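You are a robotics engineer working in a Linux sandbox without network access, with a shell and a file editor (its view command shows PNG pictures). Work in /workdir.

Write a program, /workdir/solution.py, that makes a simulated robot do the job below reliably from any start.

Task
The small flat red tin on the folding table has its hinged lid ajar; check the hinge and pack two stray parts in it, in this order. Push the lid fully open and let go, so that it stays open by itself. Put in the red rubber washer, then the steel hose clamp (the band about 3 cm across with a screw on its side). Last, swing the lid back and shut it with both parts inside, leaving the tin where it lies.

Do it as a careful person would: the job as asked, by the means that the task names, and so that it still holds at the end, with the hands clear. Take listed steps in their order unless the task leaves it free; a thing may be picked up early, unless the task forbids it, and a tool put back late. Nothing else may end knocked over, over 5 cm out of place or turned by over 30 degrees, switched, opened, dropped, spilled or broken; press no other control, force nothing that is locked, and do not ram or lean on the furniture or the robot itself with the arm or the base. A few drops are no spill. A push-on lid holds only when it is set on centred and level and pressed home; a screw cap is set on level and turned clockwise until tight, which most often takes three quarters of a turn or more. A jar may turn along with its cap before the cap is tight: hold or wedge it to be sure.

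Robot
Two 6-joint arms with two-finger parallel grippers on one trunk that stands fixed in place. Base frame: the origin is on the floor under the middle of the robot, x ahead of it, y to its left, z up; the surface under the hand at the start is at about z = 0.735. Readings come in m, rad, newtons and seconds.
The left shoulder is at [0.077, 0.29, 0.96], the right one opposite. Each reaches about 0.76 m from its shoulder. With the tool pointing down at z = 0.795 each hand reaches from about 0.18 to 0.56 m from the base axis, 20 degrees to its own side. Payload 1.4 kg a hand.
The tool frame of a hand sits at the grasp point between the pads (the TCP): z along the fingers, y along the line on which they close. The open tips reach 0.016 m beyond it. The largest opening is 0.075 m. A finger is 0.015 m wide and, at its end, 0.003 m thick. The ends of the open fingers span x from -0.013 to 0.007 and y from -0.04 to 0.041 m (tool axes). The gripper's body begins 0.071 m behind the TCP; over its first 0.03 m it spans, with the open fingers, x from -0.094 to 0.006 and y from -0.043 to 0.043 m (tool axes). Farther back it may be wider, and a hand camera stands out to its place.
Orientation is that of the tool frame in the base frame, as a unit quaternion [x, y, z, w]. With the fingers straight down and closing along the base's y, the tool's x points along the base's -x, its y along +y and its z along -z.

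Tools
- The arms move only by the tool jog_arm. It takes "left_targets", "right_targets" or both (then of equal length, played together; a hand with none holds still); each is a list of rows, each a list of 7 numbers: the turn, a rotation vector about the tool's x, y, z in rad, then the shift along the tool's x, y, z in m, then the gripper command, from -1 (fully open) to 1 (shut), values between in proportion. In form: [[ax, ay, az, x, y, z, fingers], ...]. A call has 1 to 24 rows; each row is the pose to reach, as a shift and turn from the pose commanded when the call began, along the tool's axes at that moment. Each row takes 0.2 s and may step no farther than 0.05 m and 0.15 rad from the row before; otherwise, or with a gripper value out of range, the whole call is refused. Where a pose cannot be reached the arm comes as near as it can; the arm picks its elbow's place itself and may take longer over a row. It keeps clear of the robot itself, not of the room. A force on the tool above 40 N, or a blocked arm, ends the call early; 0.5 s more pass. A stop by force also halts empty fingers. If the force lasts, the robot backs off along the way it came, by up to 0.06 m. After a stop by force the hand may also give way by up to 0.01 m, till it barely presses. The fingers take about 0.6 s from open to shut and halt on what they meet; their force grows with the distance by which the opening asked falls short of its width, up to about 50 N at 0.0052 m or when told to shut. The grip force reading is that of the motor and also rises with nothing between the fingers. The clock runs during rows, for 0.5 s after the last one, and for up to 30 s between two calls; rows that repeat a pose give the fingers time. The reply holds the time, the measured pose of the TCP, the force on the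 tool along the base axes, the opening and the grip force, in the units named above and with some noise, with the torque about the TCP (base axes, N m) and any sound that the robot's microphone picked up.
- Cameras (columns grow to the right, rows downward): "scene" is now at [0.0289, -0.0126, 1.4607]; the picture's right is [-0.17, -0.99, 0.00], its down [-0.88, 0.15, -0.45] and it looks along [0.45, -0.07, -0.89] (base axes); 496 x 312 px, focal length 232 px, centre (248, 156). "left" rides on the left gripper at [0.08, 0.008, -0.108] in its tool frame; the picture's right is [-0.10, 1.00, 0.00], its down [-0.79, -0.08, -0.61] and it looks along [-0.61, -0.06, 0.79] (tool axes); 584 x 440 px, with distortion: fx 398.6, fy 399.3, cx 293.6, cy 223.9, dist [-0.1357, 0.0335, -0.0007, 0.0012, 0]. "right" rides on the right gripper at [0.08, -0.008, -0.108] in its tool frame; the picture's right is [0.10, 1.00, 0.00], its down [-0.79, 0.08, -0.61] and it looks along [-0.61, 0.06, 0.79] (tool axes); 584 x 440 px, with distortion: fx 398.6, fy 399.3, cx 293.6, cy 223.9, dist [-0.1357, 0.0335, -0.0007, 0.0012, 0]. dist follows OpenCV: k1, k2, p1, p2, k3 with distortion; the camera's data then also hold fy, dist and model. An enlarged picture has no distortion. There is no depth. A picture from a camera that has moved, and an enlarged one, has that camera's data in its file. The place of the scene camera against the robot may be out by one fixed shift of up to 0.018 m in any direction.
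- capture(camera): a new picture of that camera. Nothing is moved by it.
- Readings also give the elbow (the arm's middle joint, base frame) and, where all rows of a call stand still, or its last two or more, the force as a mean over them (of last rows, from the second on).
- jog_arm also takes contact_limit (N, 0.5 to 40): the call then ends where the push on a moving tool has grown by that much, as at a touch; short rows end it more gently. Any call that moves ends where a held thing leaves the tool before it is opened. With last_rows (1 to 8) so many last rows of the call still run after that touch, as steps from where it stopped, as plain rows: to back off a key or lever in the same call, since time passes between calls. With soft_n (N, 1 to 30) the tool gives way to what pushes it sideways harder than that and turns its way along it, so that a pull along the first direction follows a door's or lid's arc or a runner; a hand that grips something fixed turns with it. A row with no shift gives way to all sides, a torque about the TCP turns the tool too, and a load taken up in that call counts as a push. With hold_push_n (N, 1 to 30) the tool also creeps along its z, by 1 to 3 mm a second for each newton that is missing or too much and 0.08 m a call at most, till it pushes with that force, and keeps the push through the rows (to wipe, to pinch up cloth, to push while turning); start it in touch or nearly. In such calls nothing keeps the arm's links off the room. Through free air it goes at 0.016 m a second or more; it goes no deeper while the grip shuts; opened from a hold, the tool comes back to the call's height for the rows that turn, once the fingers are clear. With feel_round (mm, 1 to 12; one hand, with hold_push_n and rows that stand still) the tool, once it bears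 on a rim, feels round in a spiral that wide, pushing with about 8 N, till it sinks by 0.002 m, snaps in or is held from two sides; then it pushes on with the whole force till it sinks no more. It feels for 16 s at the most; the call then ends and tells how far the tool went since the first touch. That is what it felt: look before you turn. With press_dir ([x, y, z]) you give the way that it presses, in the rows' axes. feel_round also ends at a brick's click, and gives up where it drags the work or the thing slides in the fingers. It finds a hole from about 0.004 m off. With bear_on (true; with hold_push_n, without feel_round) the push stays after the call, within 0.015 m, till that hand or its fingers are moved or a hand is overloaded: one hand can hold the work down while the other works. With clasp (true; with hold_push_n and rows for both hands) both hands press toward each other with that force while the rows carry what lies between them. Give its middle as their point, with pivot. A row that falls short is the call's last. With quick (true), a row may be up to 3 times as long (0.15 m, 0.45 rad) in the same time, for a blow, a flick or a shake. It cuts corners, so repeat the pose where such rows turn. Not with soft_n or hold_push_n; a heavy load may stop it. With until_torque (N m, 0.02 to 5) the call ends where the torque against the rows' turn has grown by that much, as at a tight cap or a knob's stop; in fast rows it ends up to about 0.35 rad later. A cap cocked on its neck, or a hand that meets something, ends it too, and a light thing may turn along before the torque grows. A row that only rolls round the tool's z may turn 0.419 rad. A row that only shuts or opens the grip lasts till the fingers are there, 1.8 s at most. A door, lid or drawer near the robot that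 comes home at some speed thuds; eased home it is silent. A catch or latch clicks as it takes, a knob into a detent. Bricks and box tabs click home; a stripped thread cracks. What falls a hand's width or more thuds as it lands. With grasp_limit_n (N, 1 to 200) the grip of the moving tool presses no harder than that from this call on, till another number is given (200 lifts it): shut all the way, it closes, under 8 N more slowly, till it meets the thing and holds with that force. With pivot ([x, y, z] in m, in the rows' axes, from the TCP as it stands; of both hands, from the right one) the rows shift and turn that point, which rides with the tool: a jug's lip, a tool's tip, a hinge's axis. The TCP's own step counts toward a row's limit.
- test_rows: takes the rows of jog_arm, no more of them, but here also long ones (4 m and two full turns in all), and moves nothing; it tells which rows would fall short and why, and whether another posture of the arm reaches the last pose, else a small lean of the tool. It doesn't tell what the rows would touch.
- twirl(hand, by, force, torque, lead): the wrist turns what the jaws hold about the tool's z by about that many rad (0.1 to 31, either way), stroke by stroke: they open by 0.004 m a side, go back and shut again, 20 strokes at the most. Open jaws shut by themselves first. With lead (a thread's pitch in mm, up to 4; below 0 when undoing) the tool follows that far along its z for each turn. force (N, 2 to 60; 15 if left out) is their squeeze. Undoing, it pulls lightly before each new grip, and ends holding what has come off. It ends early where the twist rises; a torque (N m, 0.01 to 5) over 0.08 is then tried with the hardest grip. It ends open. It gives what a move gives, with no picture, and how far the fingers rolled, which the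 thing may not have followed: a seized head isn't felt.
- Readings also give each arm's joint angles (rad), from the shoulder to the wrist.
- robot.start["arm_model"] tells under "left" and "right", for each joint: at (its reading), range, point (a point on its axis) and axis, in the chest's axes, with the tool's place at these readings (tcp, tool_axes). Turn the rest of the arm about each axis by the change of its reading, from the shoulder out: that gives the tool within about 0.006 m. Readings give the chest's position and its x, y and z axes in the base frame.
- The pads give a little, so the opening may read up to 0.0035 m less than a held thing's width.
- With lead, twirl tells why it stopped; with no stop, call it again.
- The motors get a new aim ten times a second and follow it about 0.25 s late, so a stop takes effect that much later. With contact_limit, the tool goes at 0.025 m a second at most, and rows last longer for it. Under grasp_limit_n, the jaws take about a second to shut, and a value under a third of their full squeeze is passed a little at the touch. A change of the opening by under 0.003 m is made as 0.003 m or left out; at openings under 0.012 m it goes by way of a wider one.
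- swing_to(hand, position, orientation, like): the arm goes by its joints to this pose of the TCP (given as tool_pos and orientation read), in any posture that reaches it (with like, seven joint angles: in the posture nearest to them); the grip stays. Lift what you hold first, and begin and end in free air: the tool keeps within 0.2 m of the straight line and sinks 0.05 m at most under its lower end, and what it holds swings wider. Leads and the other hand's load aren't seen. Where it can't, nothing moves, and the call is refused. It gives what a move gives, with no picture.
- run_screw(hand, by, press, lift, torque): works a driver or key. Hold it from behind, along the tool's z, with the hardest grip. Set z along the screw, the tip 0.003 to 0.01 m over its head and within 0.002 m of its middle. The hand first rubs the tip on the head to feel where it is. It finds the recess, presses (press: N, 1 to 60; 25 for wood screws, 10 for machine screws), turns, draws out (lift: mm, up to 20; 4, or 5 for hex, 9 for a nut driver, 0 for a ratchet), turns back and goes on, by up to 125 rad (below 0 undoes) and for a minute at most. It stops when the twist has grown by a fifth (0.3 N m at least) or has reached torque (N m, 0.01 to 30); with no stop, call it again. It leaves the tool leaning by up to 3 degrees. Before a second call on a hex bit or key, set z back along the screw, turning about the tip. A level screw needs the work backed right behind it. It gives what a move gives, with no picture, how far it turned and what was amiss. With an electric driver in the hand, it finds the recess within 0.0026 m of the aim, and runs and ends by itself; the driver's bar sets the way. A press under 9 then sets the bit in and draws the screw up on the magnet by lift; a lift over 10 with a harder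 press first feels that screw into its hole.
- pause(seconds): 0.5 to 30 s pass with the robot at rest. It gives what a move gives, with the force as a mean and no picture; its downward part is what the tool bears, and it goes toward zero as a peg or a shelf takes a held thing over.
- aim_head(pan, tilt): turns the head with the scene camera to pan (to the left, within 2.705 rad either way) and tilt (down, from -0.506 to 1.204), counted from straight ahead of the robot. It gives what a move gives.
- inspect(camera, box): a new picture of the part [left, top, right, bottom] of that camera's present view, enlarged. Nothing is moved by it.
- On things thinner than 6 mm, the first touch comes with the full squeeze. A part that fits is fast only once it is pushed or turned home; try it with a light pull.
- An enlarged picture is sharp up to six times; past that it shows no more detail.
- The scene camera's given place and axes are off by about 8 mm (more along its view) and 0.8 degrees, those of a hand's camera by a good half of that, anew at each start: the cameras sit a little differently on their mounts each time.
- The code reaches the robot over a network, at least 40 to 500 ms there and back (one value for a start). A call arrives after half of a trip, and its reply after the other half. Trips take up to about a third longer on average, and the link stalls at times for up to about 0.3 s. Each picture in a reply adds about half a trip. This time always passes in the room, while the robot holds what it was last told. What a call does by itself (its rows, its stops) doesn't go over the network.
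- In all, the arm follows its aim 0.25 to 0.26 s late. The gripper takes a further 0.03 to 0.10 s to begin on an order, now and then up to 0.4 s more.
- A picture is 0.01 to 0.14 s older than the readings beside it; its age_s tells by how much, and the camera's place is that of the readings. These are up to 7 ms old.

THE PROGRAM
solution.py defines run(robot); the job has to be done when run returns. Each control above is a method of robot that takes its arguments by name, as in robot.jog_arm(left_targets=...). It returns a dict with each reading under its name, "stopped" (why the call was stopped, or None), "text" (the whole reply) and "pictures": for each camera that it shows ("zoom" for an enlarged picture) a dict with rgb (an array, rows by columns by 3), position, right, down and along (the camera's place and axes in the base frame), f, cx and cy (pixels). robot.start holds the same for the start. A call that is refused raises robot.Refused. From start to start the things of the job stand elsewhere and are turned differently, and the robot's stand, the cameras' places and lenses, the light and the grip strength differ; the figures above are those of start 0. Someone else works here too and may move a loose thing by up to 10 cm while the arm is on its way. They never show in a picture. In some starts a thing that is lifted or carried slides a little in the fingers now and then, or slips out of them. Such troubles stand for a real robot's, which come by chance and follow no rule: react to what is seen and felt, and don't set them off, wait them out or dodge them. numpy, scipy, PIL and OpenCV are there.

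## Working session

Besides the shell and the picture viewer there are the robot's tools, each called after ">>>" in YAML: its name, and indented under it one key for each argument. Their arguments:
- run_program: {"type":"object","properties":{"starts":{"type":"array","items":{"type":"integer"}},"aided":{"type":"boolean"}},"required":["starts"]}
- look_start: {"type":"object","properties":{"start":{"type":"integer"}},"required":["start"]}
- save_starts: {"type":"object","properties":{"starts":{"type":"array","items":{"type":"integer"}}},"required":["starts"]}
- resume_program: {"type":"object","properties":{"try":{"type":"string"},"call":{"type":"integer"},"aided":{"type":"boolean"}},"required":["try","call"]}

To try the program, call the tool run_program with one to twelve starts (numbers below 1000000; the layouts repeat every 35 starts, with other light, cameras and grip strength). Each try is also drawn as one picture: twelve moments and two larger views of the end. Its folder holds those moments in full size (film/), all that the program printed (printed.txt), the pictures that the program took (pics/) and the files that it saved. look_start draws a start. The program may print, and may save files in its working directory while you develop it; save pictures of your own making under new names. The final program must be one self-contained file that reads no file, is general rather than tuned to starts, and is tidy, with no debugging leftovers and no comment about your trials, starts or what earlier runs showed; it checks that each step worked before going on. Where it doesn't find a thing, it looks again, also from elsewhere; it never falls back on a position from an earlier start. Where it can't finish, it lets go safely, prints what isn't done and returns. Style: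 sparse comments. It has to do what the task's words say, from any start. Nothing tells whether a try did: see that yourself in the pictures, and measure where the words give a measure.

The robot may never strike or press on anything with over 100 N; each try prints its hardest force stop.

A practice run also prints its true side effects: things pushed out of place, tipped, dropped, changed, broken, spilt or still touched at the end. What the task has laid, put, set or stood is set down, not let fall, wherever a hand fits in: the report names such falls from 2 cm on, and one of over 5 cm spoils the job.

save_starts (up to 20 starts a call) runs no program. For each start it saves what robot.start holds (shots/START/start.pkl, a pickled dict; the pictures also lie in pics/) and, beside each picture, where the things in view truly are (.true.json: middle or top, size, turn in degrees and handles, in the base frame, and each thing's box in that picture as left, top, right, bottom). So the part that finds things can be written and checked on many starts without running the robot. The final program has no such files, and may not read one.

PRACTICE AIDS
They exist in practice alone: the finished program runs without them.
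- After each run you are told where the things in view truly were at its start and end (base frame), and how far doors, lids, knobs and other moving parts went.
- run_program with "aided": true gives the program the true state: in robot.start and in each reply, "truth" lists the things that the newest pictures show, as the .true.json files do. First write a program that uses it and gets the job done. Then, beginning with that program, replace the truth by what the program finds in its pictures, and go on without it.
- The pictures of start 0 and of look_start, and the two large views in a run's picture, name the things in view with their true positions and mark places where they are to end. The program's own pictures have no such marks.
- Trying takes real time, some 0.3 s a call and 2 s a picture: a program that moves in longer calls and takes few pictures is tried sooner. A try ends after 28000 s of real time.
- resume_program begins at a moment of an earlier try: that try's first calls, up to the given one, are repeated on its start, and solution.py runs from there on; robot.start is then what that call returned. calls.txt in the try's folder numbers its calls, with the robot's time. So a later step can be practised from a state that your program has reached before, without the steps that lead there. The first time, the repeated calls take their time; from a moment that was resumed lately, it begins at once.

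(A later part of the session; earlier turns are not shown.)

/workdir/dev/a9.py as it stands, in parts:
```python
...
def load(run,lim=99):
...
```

View /workdir/dev/v.png

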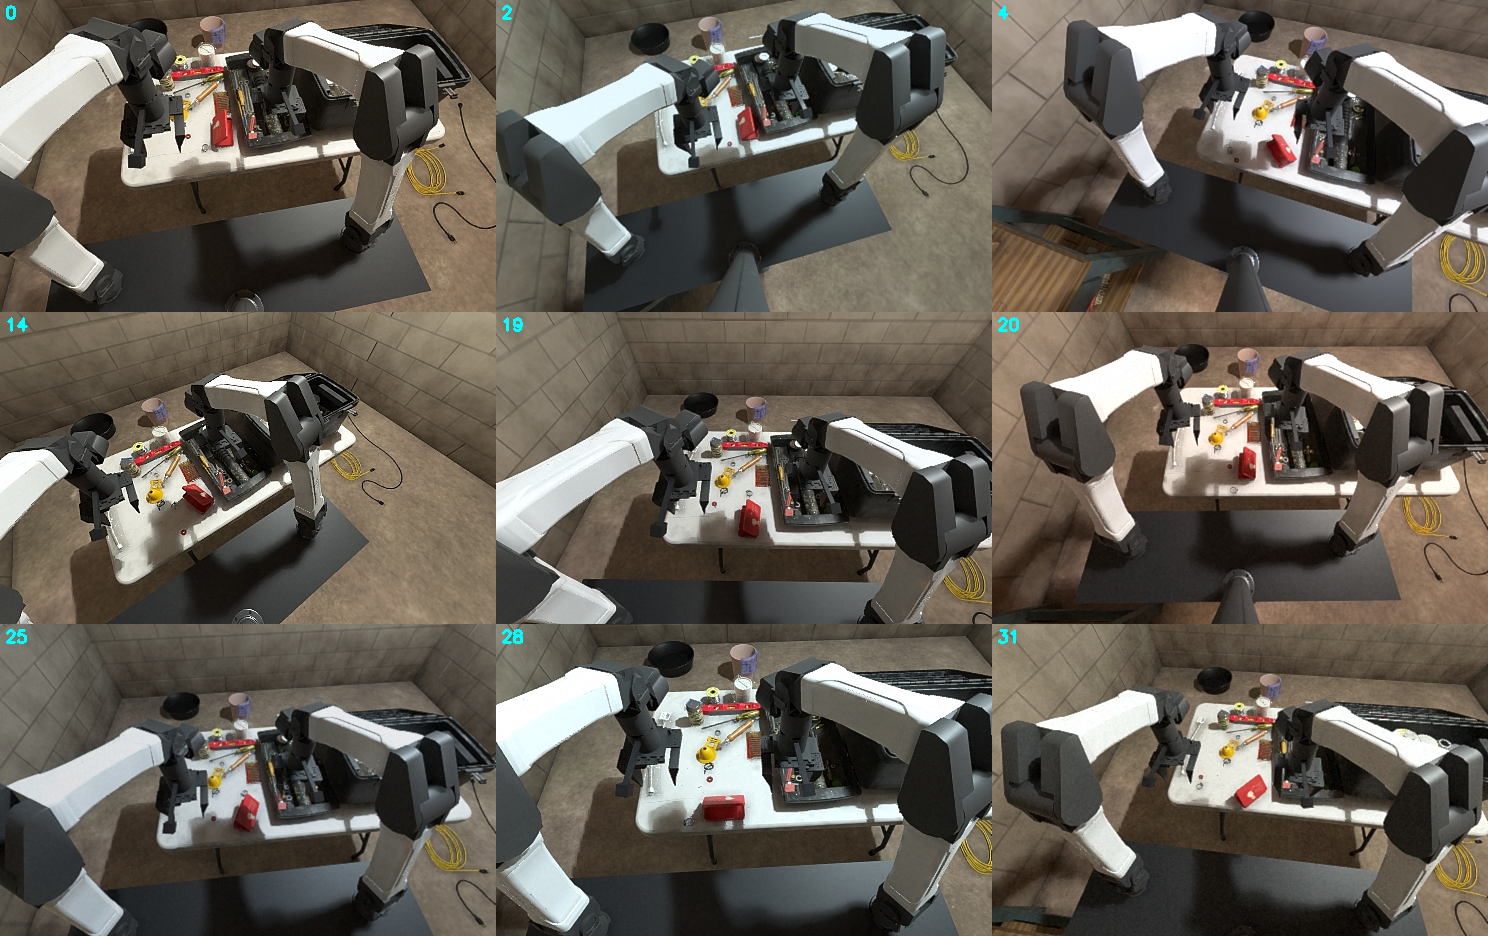

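```bash
cd /workdir; python - <<'E'
import pickle,numpy as np
d=pickle.load(open('shots/0/start.pkl','rb'))
print(d['arm_model']['left']['range'], d['arm_model']['right']['range'])
rec=pickle.load(open('runs/007_start3/rec.pkl','rb'))
for n,k,o in rec:
    if n=='inspect':
        z=o['pictures']['zoom']; print(k,z['rgb'].shape,{a:b for a,b in z.items() if a!='rgb'})
        break
for n,k,o in rec:
    if n=='capture':
        z=list(o['pictures'].values())[0]; print(k,z['rgb'].shape,{a:b for a,b in z.items() if a!='rgb'}); print(o['truth'])
        break
for n,k,o in rec:
    if n=='jog_arm': print(o['text']); break
D=pickle.load(open('dev/coll.pkl','rb')); print(type(D),len(D),D[0])
E
cat dev/a15.py | head -40
```

```text
[[-2.58309, 3.01942], [-1.53589, 2.05949], [0.0, 0.0], [0.03491, 3.05433], [-1.53589, 1.53589], [0.03491, 3.10669], [-2.05949, 2.05949]] [[-2.58309, 3.01942], [-1.53589, 2.05949], [0.0, 0.0], [0.03491, 3.05433], [-1.53589, 1.53589], [0.03491, 3.10669], [-2.05949, 2.05949]]
{'camera': 'right'} (440, 584, 3) {'position': array([ 0.2554, -0.0822,  0.99  ]), 'right': array([-8.2e-03,  1.0e+00,  7.0e-04]), 'down': array([0.7941, 0.0061, 0.6078]), 'along': array([ 0.6078,  0.0056, -0.7941]), 'f': 398.6, 'cx': 293.6, 'cy': 223.9, 'fy': 399.3, 'dist': array([-0.1357,  0.0335, -0.0007,  0.0012,  0.    ]), 'model': 'radial', 'age_s': 0.027}
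[{'name': 'red tin lid', 'centre': [0.376, -0.073, 0.781], 'handles': [[0.373, -0.1, 0.806]], 'moves': 'turns', 'axis': [-1.0, 0.09, 0.0], 'pivot': [0.378, -0.048, 0.754], 'now': 45.0, 'shut_open': [0.0, 130.0]}, {'name': 'new washer', 'centre': [0.367, 0.145, 0.738], 'size': [0.021, 0.021, 0.006], 'yaw': -85.0, 'tilt': 0, 'foot_top_z': [0.735, 0.741]}, {'name': 'hose clamp tin', 'centre': [0.375, -0.084, 0.744], 'size': [0.12, 0.072, 0.018], 'yaw': -5.0, 'tilt': 0, 'foot_top_z': [0.735, 0.753]}, {'name': 'hose clamp', 'centre': [0.356, -0.006, 0.739], 'size': [0.03, 0.024, 0.009], 'yaw': 167.0, 'tilt': 0, 'foot_top_z': [0.735, 0.744]}, {'name': 'rubber eraser block', 'centre': [0.365, -0.166, 0.747], 'size': [0.031, 0.03, 0.018], 'yaw': -10.0, 'tilt': 0, 'foot_top_z': [0.738, 0.756]}, {'name': 'square key', 'centre': [0.386, -0.184, 0.742], 'size': [0.047, 0.011, 0.009], 'yaw': -101.0, 'tilt': 0, 'foot_top_z': [0.738, 0.747]}, {'name': 'rubber stopper', 'centre': [0.363, -0.199, 0.746], 'size': [0.029, 0.029, 0.016], 'yaw': 0.0, 'tilt': 0, 'foot_top_z': [0.738, 0.754]}, {'name': 'dark nut', 'centre': [0.398, -0.183, 0.741], 'size': [0.014, 0.012, 0.006], 'yaw': 0.0, 'tilt': 0, 'foot_top_z': [0.738, 0.744]}, {'name': 'brass slug', 'centre': [0.414, -0.185, 0.741], 'size': [0.013, 0.013, 0.007], 'yaw': 0.0, 'tilt': 0, 'foot_top_z': [0.738, 0.745]}, {'name': 'carpenter pencil', 'centre': [0.429, -0.175, 0.741], 'size': [0.065, 0.012, 0.006], 'yaw': -18.0, 'tilt': 0, 'foot_top_z': [0.738, 0.744]}, {'name': 'steel coupler', 'centre': [0.402, -0.202, 0.744], 'size': [0.022, 0.022, 0.013], 'yaw': 0.0, 'tilt': 0, 'foot_top_z': [0.738, 0.751]}, {'name': 'rubber washer', 'centre': [0.43, -0.2, 0.74], 'size': [0.016, 0.015, 0.005], 'yaw': 0.0, 'tilt': 0, 'foot_top_z': [0.738, 0.743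]}, {'name': 'large socket', 'centre': [0.449, -0.201, 0.748], 'size': [0.017, 0.017, 0.02], 'yaw': 0.0, 'tilt': 0, 'foot_top_z': [0.738, 0.758]}, {'name': 'amber screwdriver', 'centre': [0.499, -0.154, 0.751], 'size': [0.186, 0.017, 0.02], 'yaw': -179.0, 'tilt': 30, 'foot_top_z': [0.738, 0.764]}, {'name': 'midget wrench pouch', 'centre': [0.555, -0.075, 0.738], 'size': [0.122, 0.064, 0.006], 'yaw': -1.0, 'tilt': 0, 'foot_top_z': [0.735, 0.741]}, {'name': 'flapper chain', 'centre': [0.465, 0.088, 0.738], 'size': [0.029, 0.037, 0.006], 'yaw': -90.0, 'tilt': 0, 'foot_top_z': [0.735, 0.741]}]
time_s: 2.8
left_tool_pos: [0.3016, 0.3358, 1.0187]
left_orientation: [-0.079, 0.996, 0.006, 0.046]
left_force: [-2.2, -1.3, -1.8]
left_torque: [0.07, 0.02, 0.07]
left_grip_width: 0.075
left_gripper_force: 0.2
left_joint angles: [-0.145, -0.014, 0.0, 1.674, 1.389, 1.576, 0.01]
left_elbow: [0.0759, 0.3019, 1.2241]
right_tool_pos: [0.3019, -0.1403, 0.9849]
right_orientation: [-0.001, 1.0, 0.003, 0.001]
right_force: [0.3, 0.5, -0.2]
right_torque: [0.03, 0.01, 0.01]
right_grip_width: 0.075
right_gripper_force: 0.0
right_joint angles: [0.506, 0.206, 0.0, 1.576, 1.353, 1.566, 0.504]
right_elbow: [0.1249, -0.2641, 1.2179]
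left joints allow a turn about the tool's z of: [2.094, -2.094]
chest position: [-0.0001, 0.0001, 0.9602]
chest axes: [[1.0, 0.0, 0.0], [0.0, 1.0, 0.0], [0.0, 0.0, 1.0]]
head pan, tilt: [-0.464, 1.201]
<class 'tuple'> 2 [(array([0.70513302, 0.83878268, 1.07014006, 1.17312069, 1.47348591,
       0.09919469]), array([0.408, 0.38 , 1.925, 0.337, 1.037, 1.121]), np.float64(0.03000000000000002)), (array([ 0.7229238 ,  0.825883  ,  1.05495231,  1.23539129,  1.48090495,
       -1.14060258]), array([0.408, 0.38 , 1.925, 0.337, 1.037, 1.121]), np.float64(0.04800000000000001)), (array([ 0.90600554,  0.48335907,  1.7768619 ,  0.6681726 ,  1.83953415,
       -0.40958185]), array([0.408, 0.38 , 1.925, 0.337, 1.037, 1.121]), np.float64(0.08400000000000002)), (array([ 0.8103043 ,  0.75725321,  1.04217427,  1.31528197,  1.55999787,
       -1.15755975]), array([0.408, 0.38 , 1.925, 0.337, 1.037, 1.121]), np.float64(0.031000000000000017)), (array([0.6934442 , 0.98767203, 0.85733165, 1.27128927, 1.55648149,
       0.2503621 ]), array([0.408, 0.38 , 1.925, 0.337, 1.037, 1.121]), np.float64(0.024000000000000018)), (array([ 0.99008315,  0.42870209,  1.80242013,  0.55002951,  1.96680961,
       -1.49132271]), array([0.408, 0.38 , 1.925, 0.337, 1.037, 1.121]), np.float64(0.02500000000000002)), (array([0.47795953, 0.19079329, 1.96759273, 0.68259457, 1.19871432,
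       0.52847873]), array([1.004, 0.438, 1.646, 0.668, 1.953, 0.197]), np.float64(0.04700000000000001)), (array([ 0.24867495,  0.05323638,  1.85094244,  0.98710885,  1.1015461 ,
       -1.26201255]), array([1.004, 0.438, 1.646, 0.668, 1.953, 0.197]), np.float64(0.15900000000000003)), (array([ 0.38548471, -0.35108998,  2.31826589,  0.71797199,  1.0407807 ,
       -0.95153726]), array([1.004, 0.438, 1.646, 0.668, 1.953, 0.197]), np.float64(0.136)), (array([ 1.12316845, -0.19220117,  2.2930165 ,  0.87341989,  1.56800272,
       -0.48834921]), array([1.004, 0.438, 1.646, 0.668, 1.953, 0.197]), np.float64(0.185)), (array([ 0.48780603, -0.03831595,  2.31629999,  0.66568022,  1.15265906,
       -1.27242359]), array([1.004, 0.438, 1.646, 0.668, 1.953, 0.197]), np.float64(0.129)), (array([ 0.77263829, -0.31965017,  2.4683578 ,  0.62508741,  1.81419748,
       -0.50639783]), array([1.004, 0.438, 1.646, 0.668, 1.953, 0.197]), np.float64(0.17600000000000002)), (array([0.59272031, 0.79729069, 1.19192755, 1.35914325, 1.25491656,
       0.17903521]), array([1.004, 0.438, 1.646, 0.668, 1.953, 0.197]), np.float64(0.01800000000000001)), (array([ 0.49239858,  0.36143704,  1.73926552,  0.8867968 ,  1.49084748,
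       -0.42292652]), array([1.004, 0.438, 1.646, 0.668, 1.953, 0.197]), np.float64(0.11700000000000002)), (array([ 0.53787553, -0.32694949,  2.19747403,  0.87442756,  1.58394298,
       -0.88975042]), array([1.004, 0.438, 1.646, 0.668, 1.953, 0.197]), np.float64(0.17700000000000002)), (array([0.46865219, 0.32841946, 1.86049055, 0.85634997, 1.22955789,
       1.79366251]), array([1.004, 0.438, 1.646, 0.668, 1.953, 0.197]), np.float64(0.024000000000000018)), (array([0.5046994 , 0.6795426 , 1.44444376, 1.12217656, 1.25434808,
       0.69730428]), array([1.004, 0.438, 1.646, 0.668, 1.953, 0.197]), np.float64(0.028000000000000018)), (array([ 0.73919159, -0.34826783,  2.45099279,  0.63666989,  1.28577112,
       -1.51708101]), array([1.004, 0.438, 1.646, 0.668, 1.953, 0.197]), np.float64(0.12000000000000001)), (array([ 0.92621457, -0.28237794,  2.15512558,  1.20676949,  1.62596305,
        0.14786618]), array([1.004, 0.438, 1.646, 0.668, 1.953, 0.197]), np.float64(0.21800000000000003)), (array([0.48540625, 0.09583359, 1.79209963, 1.0813776 , 1.60818227,
       0.86925577]), array([1.004, 0.438, 1.646, 0.668, 1.953, 0.197]), np.float64(0.10400000000000001)), (array([ 0.45087907,  0.16176858,  2.19722633,  1.04972285,  0.98844005,
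       -0.51525681]), array([1.004, 0.438, 1.646, 0.668, 1.953, 0.197]), np.float64(0.19)), (array([0.49279103, 0.3444949 , 1.76083177, 0.92083283, 1.59235729,
       0.01539211]), array([1.004, 0.438, 1.646, 0.668, 1.953, 0.197]), np.float64(0.11900000000000001)), (array([ 1.18586862, -0.20740806,  2.46799881,  0.49381619,  2.34063569,
       -1.84705956]), array([1.004, 0.438, 1.646, 0.668, 1.953, 0.197]), np.float64(0.08900000000000001)), (array([0.45852178, 0.15624708, 2.0854787 , 0.30733777, 1.71480019,
       1.51781756]), array([1.004, 0.438, 1.646, 0.668, 1.953, 0.197]), np.float64(0.12000000000000001)), (array([ 0.59805972,  0.05243192,  2.31729082,  0.75178042,  1.38971279,
       -1.43842788]), array([ 0.838,  0.78 ,  1.026,  1.337,  1.417, -1.192]), np.float64(0.18100000000000002)), (array([0.34482355, 0.57949042, 1.48229448, 0.87554363, 1.15421233,
       0.36661836]), array([ 0.838,  0.78 ,  1.026,  1.337,  1.417, -1.192]), np.float64(0.08600000000000002)), (array([ 0.51648358,  0.11381736,  2.09437055,  0.86907421,  1.15259016,
       -1.47871928]), array([ 0.838,  0.78 ,  1.026,  1.337,  1.417, -1.192]), np.float64(0.13)), (array([ 0.37490039,  0.33145136,  1.87797043,  0.77350522,  1.4737621 ,
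       -0.55135775]), array([ 0.838,  0.78 ,  1.026,  1.337,  1.417, -1.192]), np.float64(0.165)), (array([ 0.3812172 ,  0.36297866,  1.90005704,  0.87795338,  1.5675722 ,
       -1.42650594]), array([ 0.838,  0.78 ,  1.026,  1.337,  1.417, -1.192]), np.float64(0.199)), (array([0.35992464, 0.74056754, 1.33557521, 1.21632121, 1.37993724,
       1.03202405]), array([ 0.838,  0.78 ,  1.026,  1.337,  1.417, -1.192]), np.float64(0.08800000000000002)), (array([ 0.44610028, -0.0564838 ,  2.04172179,  0.82710216,  1.25743596,
        0.15204807]), array([ 0.838,  0.78 ,  1.026,  1.337,  1.417, -1.192]), np.float64(0.129)), (array([ 0.92977963, -0.08011255,  2.34867539,  0.13135222,  1.88300936,
       -1.31492243]), array([ 0.838,  0.78 ,  1.026,  1.337,  1.417, -1.192]), np.float64(0.04700000000000001)), (array([ 0.76893246, -0.00261775,  2.10028093,  0.9310422 ,  1.56466687,
        0.66345158]), array([ 0.838,  0.78 ,  1.026,  1.337,  1.417, -1.192]), np.float64(0.167)), (array([ 0.19942451,  0.08203151,  1.90153287,  0.8514242 ,  1.1138249 ,
       -0.15359821]), array([ 0.838,  0.78 ,  1.026,  1.337,  1.417, -1.192]), np.float64(0.15400000000000003)), (array([ 0.86479357, -0.0389261 ,  1.90497926,  1.13585806,  1.38437689,
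       -0.10713774]), array([ 0.838,  0.78 ,  1.026,  1.337,  1.417, -1.192]), np.float64(0.17900000000000002)), (array([0.3395457 , 0.49964415, 1.82679606, 1.05215095, 1.44454285,
       1.70400509]), array([ 0.838,  0.78 ,  1.026,  1.337,  1.417, -1.192]), np.float64(0.12000000000000001)), (array([ 0.33975582,  0.49892193,  1.68176193,  1.15675028,  0.97048265,
       -0.54208422]), array([ 0.838,  0.78 ,  1.026,  1.337,  1.417, -1.192]), np.float64(0.12100000000000001)), (array([ 0.52366124, -0.1614806 ,  2.26086053,  0.35092591,  1.30279536,
       -0.06604088]), array([ 0.838,  0.78 ,  1.026,  1.337,  1.417, -1.192]), np.float64(0.08700000000000002)), (array([0.55019083, 0.0966258 , 2.21798418, 0.70792932, 1.551186  ,
       1.14866043]), array([ 0.838,  0.78 ,  1.026,  1.337,  1.417, -1.192]), np.float64(0.137)), (array([ 0.70702871, -0.04745607,  1.95027403,  1.18791411,  1.60380027,
       -1.45403498]), array([ 0.838,  0.78 ,  1.026,  1.337,  1.417, -1.192]), np.float64(0.164)), (array([ 0.49265631,  0.21822851,  2.17100238,  0.65625379,  0.84660268,
       -0.68014559]), array([ 0.838,  0.78 ,  1.026,  1.337,  1.417, -1.192]), np.float64(0.129)), (array([ 0.53074402, -0.19720555,  2.14004529,  0.58444317,  1.89110883,
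        0.19219515]), array([ 0.838,  0.78 ,  1.026,  1.337,  1.417, -1.192]), np.float64(0.16000000000000003)), (array([0.46789708, 0.86041777, 1.11931364, 1.27467145, 1.44270067,
       1.39023995]), array([0.62 , 0.808, 1.021, 1.164, 1.475, 1.103]), np.float64(0.024000000000000018)), (array([0.43811197, 0.9424547 , 0.90378096, 1.29542209, 1.55715506,
       0.05048644]), array([0.62 , 0.808, 1.021, 1.164, 1.475, 1.103]), np.float64(0.095)), (array([ 0.58209108,  0.4060293 ,  1.35479451,  1.17690732,  1.55508479,
       -0.47090798]), array([0.62 , 0.808, 1.021, 1.164, 1.475, 1.103]), np.float64(0.08300000000000002)), (array([0.62757309, 0.43172378, 1.88676456, 0.30482576, 1.65152019,
       0.68037727]), array([0.62 , 0.808, 1.021, 1.164, 1.475, 1.103]), np.float64(0.011)), (array([0.44911172, 0.57884609, 1.54807276, 0.62851179, 1.58461273,
       1.08101218]), array([0.62 , 0.808, 1.021, 1.164, 1.475, 1.103]), np.float64(0.067)), (array([ 0.69714666,  0.24124905,  1.78039441,  0.66498333,  1.90668967,
       -0.22998978]), array([0.62 , 0.808, 1.021, 1.164, 1.475, 1.103]), np.float64(0.07700000000000001)), (array([ 0.75641921,  0.19232817,  1.99710472,  0.25466211,  1.67588196,
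       -0.60345038]), array([0.62 , 0.808, 1.021, 1.164, 1.475, 1.103]), np.float64(0.021000000000000008)), (array([ 0.47570488,  0.33799339,  1.55833995,  0.87441915,  0.86414497,
       -0.93539927]), array([0.62 , 0.808, 1.021, 1.164, 1.475, 1.103]), np.float64(0.02900000000000002)), (array([ 0.45871939,  0.60014042,  1.30568929,  1.02873516,  1.33975052,
       -1.25382552]), array([0.62 , 0.808, 1.021, 1.164, 1.475, 1.103]), np.float64(0.094)), (array([0.532158  , 0.43091178, 1.69241553, 0.49162823, 1.87097825,
       0.73475639]), array([0.62 , 0.808, 1.021, 1.164, 1.475, 1.103]), np.float64(0.08)), (array([ 0.56883158,  0.53875721,  1.69757087,  0.73020841,  1.66485939,
       -0.04755395]), array([0.62 , 0.808, 1.021, 1.164, 1.475, 1.103]), np.float64(0.08900000000000001)), (array([ 0.50408211,  0.64013395,  1.48011781,  1.00866729,  1.57452536,
       -0.73563298]), array([0.62 , 0.808, 1.021, 1.164, 1.475, 1.103]), np.float64(0.11600000000000002)), (array([0.72019319, 0.27162465, 1.63538896, 0.97762091, 1.73016088,
       0.17607849]), array([0.62 , 0.808, 1.021, 1.164, 1.475, 1.103]), np.float64(0.09100000000000001)), (array([0.77369408, 0.25031239, 1.81927515, 0.51610093, 2.02243712,
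       0.33748998]), array([0.62 , 0.808, 1.021, 1.164, 1.475, 1.103]), np.float64(0.034999999999999996)), (array([ 0.49837699,  0.57939949,  1.61703637,  0.62440291,  1.23135128,
       -0.2407499 ]), array([0.62 , 0.808, 1.021, 1.164, 1.475, 1.103]), np.float64(0.031000000000000017)), (array([0.60007524, 0.47447541, 1.72904364, 0.79341197, 1.69842234,
       1.24120407]), array([0.62 , 0.808, 1.021, 1.164, 1.475, 1.103]), np.float64(0.057000000000000016)), (array([ 0.80047375,  0.2970866 ,  2.15847082, -0.03031445,  1.94264096,
       -1.5053399 ]), array([0.693, 0.394, 1.642, 0.798, 1.55 , 0.791]), np.float64(0.10800000000000001)), (array([0.70607729, 0.17670007, 1.90873527, 0.50900277, 1.70356946,
       0.09089627]), array([0.693, 0.394, 1.642, 0.798, 1.55 , 0.791]), np.float64(0.071)), (array([0.64473507, 0.37248143, 1.83087497, 0.88803863, 1.55117689,
       0.66923882]), array([0.693, 0.394, 1.642, 0.798, 1.55 , 0.791]), np.float64(0.10400000000000001)), (array([0.56626625, 0.4908861 , 1.33630674, 1.34767368, 1.525325  ,
       1.70248592]), array([0.693, 0.394, 1.642, 0.798, 1.55 , 0.791]), np.float64(0.05800000000000002)), (array([ 1.11611403,  0.31882529,  1.89482712,  0.70133437,  2.12612403,
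       -1.72950981]), array([0.693, 0.394, 1.642, 0.798, 1.55 , 0.791]), np.float64(0.024000000000000018)), (array([ 0.74664297,  0.32377726,  1.81925461,  0.99083314,  1.54970045,
< truncated lines 89-259 >
..., (array([0.86502792, 0.08443512, 2.19986243, 0.09171695, 1.97655516,
       0.86521124]), array([0.59 , 0.482, 1.546, 1.049, 1.377, 1.67 ]), np.float64(0.02000000000000001)), (array([ 0.55052885,  0.46612059,  1.46034143,  0.89701901,  1.1424664 ,
       -1.04206671]), array([0.59 , 0.482, 1.546, 1.049, 1.377, 1.67 ]), np.float64(0.08)), (array([0.64680165, 0.45746221, 1.44741913, 0.98534502, 1.37250765,
       0.79267533]), array([0.59 , 0.482, 1.546, 1.049, 1.377, 1.67 ]), np.float64(0.011)), (array([ 0.9130255 ,  0.38349444,  1.62211771,  1.17607913,  1.52682648,
       -1.70429095]), array([0.59 , 0.482, 1.546, 1.049, 1.377, 1.67 ]), np.float64(0.066)), (array([ 0.60068534,  0.66473192,  1.13879217,  1.20134138,  1.43952041,
       -0.20863314]), array([0.59 , 0.482, 1.546, 1.049, 1.377, 1.67 ]), np.float64(0.07600000000000001)), (array([ 0.7957674 ,  0.32125004,  1.60054517,  1.09979109,  1.50964114,
       -0.34018594]), array([0.59 , 0.482, 1.546, 1.049, 1.377, 1.67 ]), np.float64(0.08900000000000001)), (array([ 0.87435102,  0.34488264,  1.65120119,  1.1105657 ,  1.56283423,
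       -0.9323491 ]), array([0.59 , 0.482, 1.546, 1.049, 1.377, 1.67 ]), np.float64(0.09000000000000001)), (array([0.95907936, 0.32746319, 1.73654714, 0.73143855, 2.01654269,
       0.16284962]), array([0.59 , 0.482, 1.546, 1.049, 1.377, 1.67 ]), np.float64(0.04)), (array([ 0.70577369,  0.35954388,  1.94207462,  0.45712384,  1.81613617,
       -0.09524121]), array([0.628, 0.557, 1.475, 0.59 , 1.354, 0.302]), np.float64(0.07600000000000001)), (array([ 0.64275432,  0.36325894,  1.51871349,  1.0744955 ,  1.70408115,
       -0.39500598]), array([0.628, 0.557, 1.475, 0.59 , 1.354, 0.302]), np.float64(0.097)), (array([ 0.5113958 ,  0.5236527 ,  1.42815288,  0.86515951,  1.45316108,
       -1.53227414]), array([0.628, 0.557, 1.475, 0.59 , 1.354, 0.302]), np.float64(0.09000000000000001)), (array([ 0.76506394,  0.12576555,  1.935873  ,  0.38480143,  1.87840175,
       -0.91245954]), array([0.628, 0.557, 1.475, 0.59 , 1.354, 0.302]), np.float64(0.046000000000000006)), (array([0.50533281, 0.631544  , 1.22729411, 1.18584092, 1.55755515,
       1.11412854]), array([0.628, 0.557, 1.475, 0.59 , 1.354, 0.302]), np.float64(0.031000000000000017)), (array([ 0.59299269,  0.12478438,  1.96953187,  0.33883153,  1.18953117,
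       -1.38016672]), array([0.628, 0.557, 1.475, 0.59 , 1.354, 0.302]), np.float64(0.009)), (array([ 0.62299334,  0.35025811,  1.55160227,  0.96188272,  1.76251042,
       -0.08882125]), array([0.628, 0.557, 1.475, 0.59 , 1.354, 0.302]), np.float64(0.08600000000000002)), (array([ 0.78706717,  0.25520147,  1.78781298,  0.85472602,  1.7595497 ,
       -1.08130731]), array([0.628, 0.557, 1.475, 0.59 , 1.354, 0.302]), np.float64(0.08500000000000002)), (array([0.5907389 , 0.38374304, 1.80092708, 0.47269348, 1.69331186,
       0.64542559]), array([0.628, 0.557, 1.475, 0.59 , 1.354, 0.302]), np.float64(0.02900000000000002)), (array([0.75486192, 0.22643577, 1.90957657, 0.51694006, 2.03578586,
       0.82872271]), array([0.628, 0.557, 1.475, 0.59 , 1.354, 0.302]), np.float64(0.051000000000000004)), (array([0.52216141, 0.5400325 , 1.51537733, 1.00633475, 1.56600968,
       1.84448475]), array([0.628, 0.557, 1.475, 0.59 , 1.354, 0.302]), np.float64(0.026000000000000016)), (array([0.62175092, 0.46306546, 1.93636905, 0.05468962, 2.08363515,
       0.3643769 ]), array([0.628, 0.557, 1.475, 0.59 , 1.354, 0.302]), np.float64(0.08)), (array([ 0.49384198,  0.47416566,  1.40708598,  0.85229536,  1.25111697,
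       -0.57589137]), array([0.6  , 1.045, 0.557, 1.342, 1.407, 0.609]), np.float64(0.031000000000000017)), (array([ 0.58440262,  0.3837874 ,  1.68692096,  0.6313284 ,  1.36530522,
       -1.38540281]), array([0.6  , 1.045, 0.557, 1.342, 1.407, 0.609]), np.float64(0.02500000000000002)), (array([0.51091654, 0.48176924, 1.42251208, 0.87158353, 1.71210665,
       0.03299635]), array([0.6  , 1.045, 0.557, 1.342, 1.407, 0.609]), np.float64(0.07700000000000001)), (array([ 0.68254203,  0.47471381,  1.71040079,  0.55465106,  1.83600774,
       -1.00313853]), array([0.6  , 1.045, 0.557, 1.342, 1.407, 0.609]), np.float64(0.055000000000000014)), (array([ 0.56369104,  0.35403733,  1.54482177,  0.92000486,  1.26926463,
       -0.54845891]), array([0.6  , 1.045, 0.557, 1.342, 1.407, 0.609]), np.float64(0.06999999999999999)), (array([0.46889261, 0.62235913, 1.26000091, 1.2283915 , 1.51222066,
       1.79211419]), array([0.6  , 1.045, 0.557, 1.342, 1.407, 0.609]), np.float64(0.03000000000000002)), (array([ 0.5287794 ,  0.52468046,  1.60905496,  0.64148171,  1.40623794,
       -1.34144677]), array([0.6  , 1.045, 0.557, 1.342, 1.407, 0.609]), np.float64(0.05400000000000002)), (array([0.54213045, 0.52008641, 1.58272926, 0.84329675, 1.64590505,
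       0.96254736]), array([0.6  , 1.045, 0.557, 1.342, 1.407, 0.609]), np.float64(0.05800000000000002)), (array([ 0.58512999,  0.44486805,  1.61652643,  0.83663955,  1.55934266,
       -0.55165915]), array([0.6  , 1.045, 0.557, 1.342, 1.407, 0.609]), np.float64(0.081)), (array([ 0.69401983,  0.3142165 ,  1.77580452,  0.39562229,  1.85211748,
       -0.11744366]), array([0.6  , 1.045, 0.557, 1.342, 1.407, 0.609]), np.float64(0.024000000000000018)), (array([ 0.52860892,  0.49137688,  1.61892726,  0.56036801,  1.81826452,
       -0.09463365]), array([0.6  , 1.045, 0.557, 1.342, 1.407, 0.609]), np.float64(0.08600000000000002)), (array([ 0.3416207 ,  0.50800247,  1.56025786,  0.95603088,  1.58248562,
       -1.09245457]), array([ 0.738,  0.916,  0.805,  1.23 ,  1.546, -0.696]), np.float64(0.191)), (array([ 0.29807319,  0.77743937,  0.90172116,  1.27300196,  1.35472837,
       -1.14530146]), array([ 0.738,  0.916,  0.805,  1.23 ,  1.546, -0.696]), np.float64(0.169)), (array([0.23677196, 0.5316944 , 1.32587265, 0.76701592, 1.22721391,
       0.5279263 ]), array([ 0.738,  0.916,  0.805,  1.23 ,  1.546, -0.696]), np.float64(0.12100000000000001)), (array([ 0.3580828 ,  0.1468032 ,  1.8966631 ,  0.43908645,  1.46379633,
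       -0.29000699]), array([ 0.738,  0.916,  0.805,  1.23 ,  1.546, -0.696]), np.float64(0.135)), (array([ 0.20743026,  0.41064809,  1.40497255,  1.30611469,  0.97294376,
       -1.45450573]), array([ 0.738,  0.916,  0.805,  1.23 ,  1.546, -0.696]), np.float64(0.15400000000000003)), (array([ 0.57962121,  0.15205181,  2.03020318,  0.56346821,  1.79964519,
       -0.84616181]), array([ 0.738,  0.916,  0.805,  1.23 ,  1.546, -0.696]), np.float64(0.15600000000000003)), (array([0.30974919, 0.72243554, 1.35756782, 0.92936807, 1.30099806,
       0.42991295]), array([ 0.738,  0.916,  0.805,  1.23 ,  1.546, -0.696]), np.float64(0.097)), (array([ 0.34362899,  0.58806764,  1.54051357,  0.63825106,  1.6053446 ,
       -0.44798832]), array([ 0.738,  0.916,  0.805,  1.23 ,  1.546, -0.696]), np.float64(0.166)), (array([ 0.41820153,  0.51580177,  1.99463027, -0.03234235,  1.71420811,
       -1.47751815]), array([ 0.738,  0.916,  0.805,  1.23 ,  1.546, -0.696]), np.float64(0.17500000000000002)), (array([ 0.33171833,  0.50599046,  1.4995771 ,  0.83840663,  1.08182882,
       -1.30966474]), array([ 0.738,  0.916,  0.805,  1.23 ,  1.546, -0.696]), np.float64(0.10600000000000001)), (array([0.34721957, 0.59027999, 1.552044  , 0.95429083, 1.39667083,
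       1.49923325]), array([ 0.738,  0.916,  0.805,  1.23 ,  1.546, -0.696]), np.float64(0.08)), (array([ 0.76326005,  0.40278286,  1.71021664,  1.06970564,  1.47784146,
       -1.52359883]), array([ 0.738,  0.916,  0.805,  1.23 ,  1.546, -0.696]), np.float64(0.12400000000000001)), (array([0.37113714, 0.5844006 , 1.72660816, 0.48320212, 1.08843129,
       1.50312609]), array([ 0.738,  0.916,  0.805,  1.23 ,  1.546, -0.696]), np.float64(0.014000000000000009)), (array([ 0.34296686,  0.65138366,  1.36715936,  1.08582098,  1.56055534,
       -1.38894185]), array([ 0.738,  0.916,  0.805,  1.23 ,  1.546, -0.696]), np.float64(0.185)), (array([0.34693123, 0.34996425, 1.93725516, 0.19563668, 1.84292139,
       1.5592866 ]), array([ 0.738,  0.916,  0.805,  1.23 ,  1.546, -0.696]), np.float64(0.14500000000000002)), (array([ 0.32116849,  0.88995111,  1.01464057,  1.14318702,  1.27812312,
       -0.13178669]), array([ 0.738,  0.916,  0.805,  1.23 ,  1.546, -0.696]), np.float64(0.109)), (array([0.43823151, 0.35135679, 1.88973604, 0.93745947, 1.49722361,
       1.69823772]), array([ 0.738,  0.916,  0.805,  1.23 ,  1.546, -0.696]), np.float64(0.136)), (array([0.53118134, 0.49035254, 1.64404167, 0.84336087, 1.50909722,
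       0.17097211]), array([ 0.867,  0.438,  1.777,  0.476,  1.974, -1.618]), np.float64(0.126)), (array([0.51840711, 0.41956634, 1.79185943, 0.59293997, 1.69598967,
       0.93046721]), array([ 0.867,  0.438,  1.777,  0.476,  1.974, -1.618]), np.float64(0.10400000000000001)), (array([0.58885046, 0.36724649, 1.51961183, 0.61489484, 1.65508489,
       0.11441911]), array([ 0.867,  0.438,  1.777,  0.476,  1.974, -1.618]), np.float64(0.068)), (array([0.55356622, 0.25741905, 1.88497391, 0.37234048, 1.9178979 ,
       0.96392794]), array([ 0.867,  0.438,  1.777,  0.476,  1.974, -1.618]), np.float64(0.10500000000000001)), (array([ 0.48622556,  0.64506421,  1.67436583, -0.01244073,  1.62415269,
       -0.30083746]), array([ 0.867,  0.438,  1.777,  0.476,  1.974, -1.618]), np.float64(0.14500000000000002)), (array([0.41796762, 0.38781649, 1.90981678, 0.13082902, 1.06822952,
       1.17901946]), array([ 0.867,  0.438,  1.777,  0.476,  1.974, -1.618]), np.float64(0.027000000000000017)), (array([0.46050975, 0.450489  , 1.9345811 , 0.38924028, 1.34441046,
       1.4654435 ]), array([ 0.867,  0.438,  1.777,  0.476,  1.974, -1.618]), np.float64(0.068)), (array([ 0.56905577, -0.00610875,  2.11098666,  0.59522941,  1.48759293,
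       -1.33851926]), array([ 0.867,  0.438,  1.777,  0.476,  1.974, -1.618]), np.float64(0.165)), (array([0.562545  , 0.1549813 , 2.11511485, 0.16109395, 1.64419069,
       0.36159527]), array([ 0.867,  0.438,  1.777,  0.476,  1.974, -1.618]), np.float64(0.10099999999999999)), (array([ 0.53717681,  0.46491645,  1.5268428 ,  0.74359894,  1.26878568,
       -1.50617261]), array([ 0.867,  0.438,  1.777,  0.476,  1.974, -1.618]), np.float64(0.07500000000000001)), (array([0.50270069, 0.28350779, 2.02013812, 0.91961443, 1.35643746,
       1.78835939]), array([ 0.867,  0.438,  1.777,  0.476,  1.974, -1.618]), np.float64(0.17800000000000002)), (array([ 0.75749948, -0.02534048,  2.40743075,  0.19565299,  2.00056136,
       -0.78245962]), array([ 0.867,  0.438,  1.777,  0.476,  1.974, -1.618]), np.float64(0.194)), (array([ 0.73541882,  0.57055546,  1.30343869,  0.80615368,  1.92171599,
       -0.610526  ]), array([ 0.867,  0.438,  1.777,  0.476,  1.974, -1.618]), np.float64(0.067)), (array([0.27308664, 0.67572623, 1.58005653, 0.90421282, 0.86500628,
       1.52208351]), array([ 0.867,  0.438,  1.777,  0.476,  1.974, -1.618]), np.float64(0.07700000000000001)), (array([ 0.49436467,  0.61635632,  1.64972703,  0.2006427 ,  1.39465725,
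       -0.11546448]), array([ 0.867,  0.438,  1.777,  0.476,  1.974, -1.618]), np.float64(0.08500000000000002)), (array([0.28663542, 0.52270028, 1.60651786, 0.64968536, 0.94763356,
       1.03963336]), array([ 0.867,  0.438,  1.777,  0.476,  1.974, -1.618]), np.float64(0.07400000000000001)), (array([ 0.54957122,  0.32418601,  1.82945545,  0.3713941 ,  1.87761439,
       -0.93550192]), array([ 0.867,  0.438,  1.777,  0.476,  1.974, -1.618]), np.float64(0.165)), (array([ 0.53864148,  0.17235505,  2.28811834, -0.10956426,  1.37471015,
        0.96844529]), array([ 0.867,  0.438,  1.777,  0.476,  1.974, -1.618]), np.float64(0.07600000000000001)), (array([0.52291233, 0.84740718, 1.14983789, 1.07511666, 1.43043503,
       1.5297607 ]), array([ 0.438,  0.881,  0.958,  1.203,  0.747, -1.037]), np.float64(0.01500000000000001)), (array([0.75811041, 0.52327548, 1.36972191, 0.76432587, 2.01926116,
       0.40368985]), array([ 0.438,  0.881,  0.958,  1.203,  0.747, -1.037]), np.float64(0.026000000000000016)), (array([0.79692749, 0.51188796, 1.34663267, 0.76116119, 2.10416444,
       0.58265569]), array([ 0.438,  0.881,  0.958,  1.203,  0.747, -1.037]), np.float64(0.011)), (array([0.47846932, 0.92295046, 0.76948023, 1.26079987, 1.01593294,
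       0.00594548]), array([ 0.438,  0.881,  0.958,  1.203,  0.747, -1.037]), np.float64(0.014000000000000009)), (array([ 0.65730314,  0.52215014,  1.69742733,  0.53385721,  1.41798178,
       -1.48267265]), array([ 0.438,  0.881,  0.958,  1.203,  0.747, -1.037]), np.float64(0.037)), (array([ 0.61948694,  0.69328236,  1.14043786,  1.02252212,  1.28589403,
       -1.17007425]), array([ 0.438,  0.881,  0.958,  1.203,  0.747, -1.037]), np.float64(0.02000000000000001)), (array([0.50835777, 1.0090631 , 0.88045314, 1.17992706, 1.31103135,
       0.46801194]), array([ 0.438,  0.881,  0.958,  1.203,  0.747, -1.037]), np.float64(0.028000000000000018)), (array([ 0.58922262,  0.7526596 ,  1.20208617,  1.05125137,  1.42949929,
       -1.43986181]), array([ 0.438,  0.881,  0.958,  1.203,  0.747, -1.037]), np.float64(0.065)), (array([ 0.80187231,  0.44308921,  1.70109824,  0.77571575,  1.56515177,
       -0.98100612]), array([0.534, 0.536, 1.627, 0.59 , 0.806, 0.173]), np.float64(0.01800000000000001)), (array([ 0.66520424,  0.46142126,  1.75368099,  0.74678581,  1.29665233,
       -0.53053653]), array([0.534, 0.536, 1.627, 0.59 , 0.806, 0.173]), np.float64(0.038)), (array([0.7088855 , 0.52666013, 1.55438149, 0.80891963, 1.64408361,
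       0.05944743]), array([0.534, 0.536, 1.627, 0.59 , 0.806, 0.173]), np.float64(0.026000000000000016)), (array([0.67048752, 0.44836207, 1.72008314, 0.9622592 , 1.49731666,
       0.44918287]), array([0.534, 0.536, 1.627, 0.59 , 0.806, 0.173]), np.float64(0.07800000000000001)), (array([0.5756785 , 0.81953781, 1.12865526, 1.25893372, 1.44739941,
       0.06241084]), array([0.534, 0.536, 1.627, 0.59 , 0.806, 0.173]), np.float64(0.04800000000000001)), (array([ 0.55581615,  0.87682161,  1.15893305,  1.2458545 ,  1.33609285,
       -0.03750183]), array([0.534, 0.536, 1.627, 0.59 , 0.806, 0.173]), np.float64(0.04400000000000001))]
import sys,pickle; sys.path.insert(0,'dev')
from kin import *
np.set_printoptions(suppress=True,linewidth=200)
for run in ['006_start1','006_start20','008_start1']:
  rec=pickle.load(open(f'runs/{run}/rec.pkl','rb'))
  for h,side in [('left',-1),('right',1)]:
    E=[];M=[];B=[]
    for n,k,o in rec:
        if 'left_tool_pos' in o:
            p=np.array(o[h+'_tool_pos']); R=Rot.from_quat(o[h+'_orientation']).as_matrix(); q=np.delete(o[h+'_joint angles'],2)
            q2=joints_for(side,p,R); E.append(q2-q); p2,R2,*_=frames(side,q2); B.append(max(abs(p2-p).max(),abs(R2-R).max()))
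        if n in('capture','start') and h in o['pictures']:
            c=o['pictures'][h]; M.append(np.r_[R.T@(c['position']-p),R.T@c['along'],R.T@c['right']])
    print(run,h,np.round(np.mean(E,0)*1e3,1),np.round(np.std(E,0)*1e3,1),max(B)); print('   ',np.round(M[0],4),'\n   ',np.round(np.median(M,0),4),np.round(np.std(M,0),4))
```

```bash
mkdir -p /workdir/dev/src && cd /workdir/dev/src && cat > 01_geometry.py <<'E'
"""Open the small red tin, pack the washer and the hose clamp in it, and shut it.

The tin is lighter than its hinge is stiff, so one hand holds it down while the other pushes the lid.
The tin's known outline also serves to calibrate the arms and the cameras.
"""
from dataclasses import dataclass, replace
from itertools import product

import cv2
import numpy as np
from scipy.ndimage import map_coordinates
from scipy.optimize import least_squares
from scipy.spatial.distance import cdist
from scipy.spatial.transform import Rotation

TABLE = 0.735
UP = np.array([0.0, 0.0, 1.0])
DOWN = np.diag([-1.0, 1.0, -1.0])
DEG = np.pi / 180
SIDES = {"left": -1, "right": 1}


class Failed(Exception):
    pass


def turn(vector):
    return Rotation.from_rotvec(vector).as_matrix()


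def turn_of(matrix):
    return Rotation.from_matrix(matrix).as_rotvec()


def dot(a, b):
    return (a * b).sum(-1)


def norm(a):
    return np.linalg.norm(a, axis=-1)


def placed(points, p, R):
    return points @ np.swapaxes(R, -1, -2) + np.asarray(p)[..., None, :]


# ---------------------------------------------------------------- arm and hand geometry

WRIST = np.array([-0.044, 0.0, -0.1663])
UPPER_ARM, FOREARM, CRANK, NECK = 0.264, 0.2523, 0.2402, 0.074
JOINT_LOW = np.array([-1.0, -1.45, 0.50, -1.48, 0.10, -2.0])
JOINT_HIGH = np.array([1.6, 1.95, 2.90, 1.48, 3.04, 2.0])
PARKED = np.array([-0.15, 0.0, 1.65, 1.4, 1.57, 0.0])
TIP, WIDEST = 0.0157, 0.075
# x, y, depth behind the fingertips, radius
HAND_BALLS = np.array(
    [[-0.002, 0, 0.008, 0.009], [-0.002, 0, 0.026, 0.011], [-0.017, 0, 0.028, 0.011], [-0.008, 0, 0.052, 0.021],
     [-0.035, 0, 0.055, 0.021], *[[x, y, 0.083, 0.025] for x in (-0.012, -0.044, -0.076) for y in (-0.021, 0.021)],
     [-0.044, 0, 0.12, 0.034], [-0.044, 0, 0.15, 0.034], [-0.044, 0, 0.182, 0.036], [0.01, 0, 0.115, 0.016],
     [0.045, 0, 0.125, 0.016], [0.088, 0, 0.134, 0.025]]) * [1, 1, -1, 1] + [0, 0, TIP, 0]
BALL_RADII = np.r_[HAND_BALLS[:, 3], 0.04, 0.05, [0.042] * 4]


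def shoulder(side):
    return np.array([0.06, -0.3 * side, 0.96])


def joints_for(side, p, R):
    w = p + R @ WRIST - shoulder(side)
    azimuth = np.arctan2(w[..., 1], w[..., 0])
    out = np.stack([np.cos(azimuth), np.sin(azimuth), 0 * azimuth], -1)
    z = R[..., 2]
    pitch = np.arctan2(dot(z, out), z[..., 2]) % (2 * np.pi)
    sway = np.arcsin(np.clip(dot(z, np.cross(UP, out)), -1, 1))
    a, b = norm(w[..., :2]) - 0.02 - NECK * np.sin(pitch), w[..., 2] - NECK * np.cos(pitch)
    bend = np.arccos(np.clip((a * a + b * b - UPPER_ARM**2 - FOREARM**2) / (2 * UPPER_ARM * FOREARM), -1, 1))
    lift = np.arctan2(a, b) - np.arctan2(FOREARM * np.sin(bend), UPPER_ARM + FOREARM * np.cos(bend))
    unrolled = np.cos(pitch)[..., None] * out - np.sin(pitch)[..., None] * UP
    roll = np.arctan2(-dot(unrolled, R[..., 1]), dot(unrolled, R[..., 0]))
    return np.stack([side * azimuth, lift, bend + CRANK, pitch - lift - bend - CRANK,
                     np.pi / 2 - side * sway, side * roll], -1)


def links(side, q):
    """The tool's place and axes, and points along the arm from the wrist motor to the elbow."""
    azimuth = side * q[..., 0]
    out = np.stack([np.cos(azimuth), np.sin(azimuth), 0 * azimuth], -1)

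    def along(angle):
        return np.sin(angle)[..., None] * out + np.cos(angle)[..., None] * UP

    pitch = q[..., 1] + q[..., 2] + q[..., 3]
    elbow = shoulder(side) + 0.02 * out + UPPER_ARM * along(q[..., 1])
    knuckle = elbow + FOREARM * along(q[..., 1] + q[..., 2] - CRANK)
    wrist = knuckle + NECK * along(pitch)
    sway, roll = side * (np.pi / 2 - q[..., 4, None]), side * q[..., 5, None]
    z = np.cos(sway) * along(pitch) + np.sin(sway) * np.cross(UP, out)
    unrolled = along(pitch + np.pi / 2)
    x = np.cos(roll) * unrolled + np.sin(roll) * np.cross(z, unrolled)
    R = np.stack([x, np.cross(z, x), z], -1)
    chain = [wrist - 0.04 * unrolled] + [knuckle + (elbow - knuckle) * t for t in np.linspace(0, 1, 5)]
    return wrist - R @ WRIST, R, np.stack(chain, -2)


def joint_room(q):
    return np.minimum(q - JOINT_LOW, JOINT_HIGH - q).min(-1)


def finger_thickness(depth):
    return 0.0028 + 0.175 * depth + 0.25 * np.maximum(0, depth - 0.028)


def finger_points(opening):
    points = []
    for depth in np.r_[np.arange(0, 0.03, 0.003), np.arange(0.03, 0.071, 0.008)]:
        for x in np.linspace(0.0065, -0.0042 - 0.88 * depth, 3 + int(depth / 0.012)):
            points += [[x, s * (opening / 2 + min(finger_thickness(depth), 0.026)), TIP - depth] for s in (-1, 1)]
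    return np.array(points)


def hand_shape(opening):
    fingers = finger_points(opening)
    return np.vstack([fingers, HAND_BALLS[5:, :3]]), np.r_[np.zeros(len(fingers)), HAND_BALLS[5:, 3]]


def orientations(leans, yaw_step=15):
    """Tool axes that point down and lean any way by the given angles."""
    tilts = [turn([lean * DEG * np.cos(a), lean * DEG * np.sin(a), 0])
             for lean in leans for a in np.arange(0, 360, 30 if lean else 360) * DEG]
    return np.array([tilt @ turn(UP * yaw) @ DOWN for tilt in tilts for yaw in np.arange(0, 360, yaw_step) * DEG])


# ---------------------------------------------------------------- the tin
# Its frame: origin under its middle, x along the hinge, y toward the hinge.

TIN_HALF, TIN_HEIGHT, TIN_CORNER = np.array([0.060, 0.036]), 0.018, 0.008
HINGE, LID_LENGTH, LID_INSIDE, LID_OUTSIDE = np.array([0.0, 0.037, 0.019]), 0.074, -0.005, 0.003
FULLY_OPEN = 130 * DEG


def rounded_ring(half, inset, z):
    angle = (np.arange(4)[:, None] * np.pi / 2 + np.linspace(0, np.pi / 2, 5)).ravel()
    corner = np.repeat([[1, 1], [-1, 1], [-1, -1], [1, -1]], 5, 0) * (half - TIN_CORNER)
    return np.c_[corner + (TIN_CORNER - inset) * np.c_[np.cos(angle), np.sin(angle)], np.full(20, z)]


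BODY_POINTS = np.vstack([rounded_ring(TIN_HALF, i, z) for i, z in [(0.0018, 0), (0, 0.0018), (0, TIN_HEIGHT)]])
LID_POINTS = np.vstack([rounded_ring(TIN_HALF + 0.0008, i, z)
                        for i, z in [(0, 0.0142), (0, 0.0197), (0.0007, 0.0213), (0.0023, 0.022)]])


def lid_axes(angle):
    """Rows: along the hinge, from the hinge to the free edge, out of the lid's top."""
    c, s = np.cos(angle), np.sin(angle)
    return np.array([[1, 0, 0], [0, -c, s], [0, s, c]])


def beyond_wall(points):
    d = np.abs(points[..., :2]) - TIN_HALF + TIN_CORNER
    return norm(np.maximum(d, 0)) + np.minimum(d.max(-1), 0) - TIN_CORNER


def wall_distance(points):
    return np.hypot(beyond_wall(points), np.maximum(points[..., 2] - TIN_HEIGHT, 0))


def lid_distance(points, first, last):
    """Distance to the space that the lid sweeps between two angles."""
    x, y, z = np.moveaxis(points - HINGE, -1, 0)
    radius, angle = np.hypot(y, z), (np.arctan2(z, -y) + np.pi / 2) % (2 * np.pi) - np.pi / 2
    off = angle - np.clip(angle, min(first, last), max(first, last))
    r, n = radius * np.cos(off), radius * np.sin(off)
    return norm(np.maximum(np.stack([np.abs(x) - TIN_HALF[0] - 0.001, np.maximum(r - LID_LENGTH, -r),
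                                     np.maximum(n - LID_OUTSIDE, LID_INSIDE - n)], -1), 0))


@dataclass
class Tin:
    x: float
    y: float
    yaw: float
    lid: float

    @property
    def origin(self):
        return np.array([self.x, self.y, TABLE])

    @property
    def axes(self):
        return turn(UP * self.yaw)

    def world(self, points):
        return points @ self.axes.T + self.origin

    def local(self, points):
        return (points - self.origin) @ self.axes

    def corners(self):
        return self.world(np.vstack([BODY_POINTS, (LID_POINTS - HINGE) @ turn([-self.lid, 0, 0]).T + HINGE]))
E
cd /workdir; cat > dev/build.py <<'E'
import glob,sys
src='\n\n'.join(open(f).read() for f in sorted(glob.glob('/workdir/dev/src/*.py')))
open('/workdir/dev/sol.py','w').write(src)
if len(sys.argv)>1:
    extra=''.join('\n\n'+open('/workdir/dev/'+a).read() for a in sys.argv[1:] if a!='final')
    open('/workdir/solution.py','w').write(src+extra)
E
python dev/build.py; cat > dev/t1.py <<'E'
import sys,pickle; sys.path.insert(0,'/workdir/dev')
from sol import *
D=pickle.load(open('dev/coll.pkl','rb'))
def balls(side,q):
    p,R,c=links(side,q); return np.vstack([placed(HAND_BALLS[:,:3],p,R),c])
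for DD in D:
    g=[];w=[]
    for e in DD:
        try: ql,qr,t=e
        except: print(len(e)); break
        d=cdist(balls(-1,np.array(ql)),balls(1,np.array(qr)))-BALL_RADII[:,None]-BALL_RADII; g.append(d.min()); w.append(np.unravel_index(d.argmin(),d.shape))
    if g:
        g=np.array(g); print(len(g),np.round(np.percentile(g,[0,10,50,90,97,100])*1e3,1)); print([(int(w[i][0]),int(w[i][1]),round(g[i]*1e3)) for i in np.argsort(-g)[:15]])
E
python dev/t1.py
```

```text
314 [-48.  -31.6  -9.5  18.5  23.5  41.8]
[(9, 17, 42), (9, 17, 33), (17, 17, 27), (18, 17, 27), (9, 17, 27), (17, 17, 26), (17, 17, 25), (17, 8, 25), (3, 9, 24), (18, 17, 24), (18, 17, 23), (17, 17, 23), (17, 17, 22), (18, 17, 22), (18, 17, 21)]
2
```

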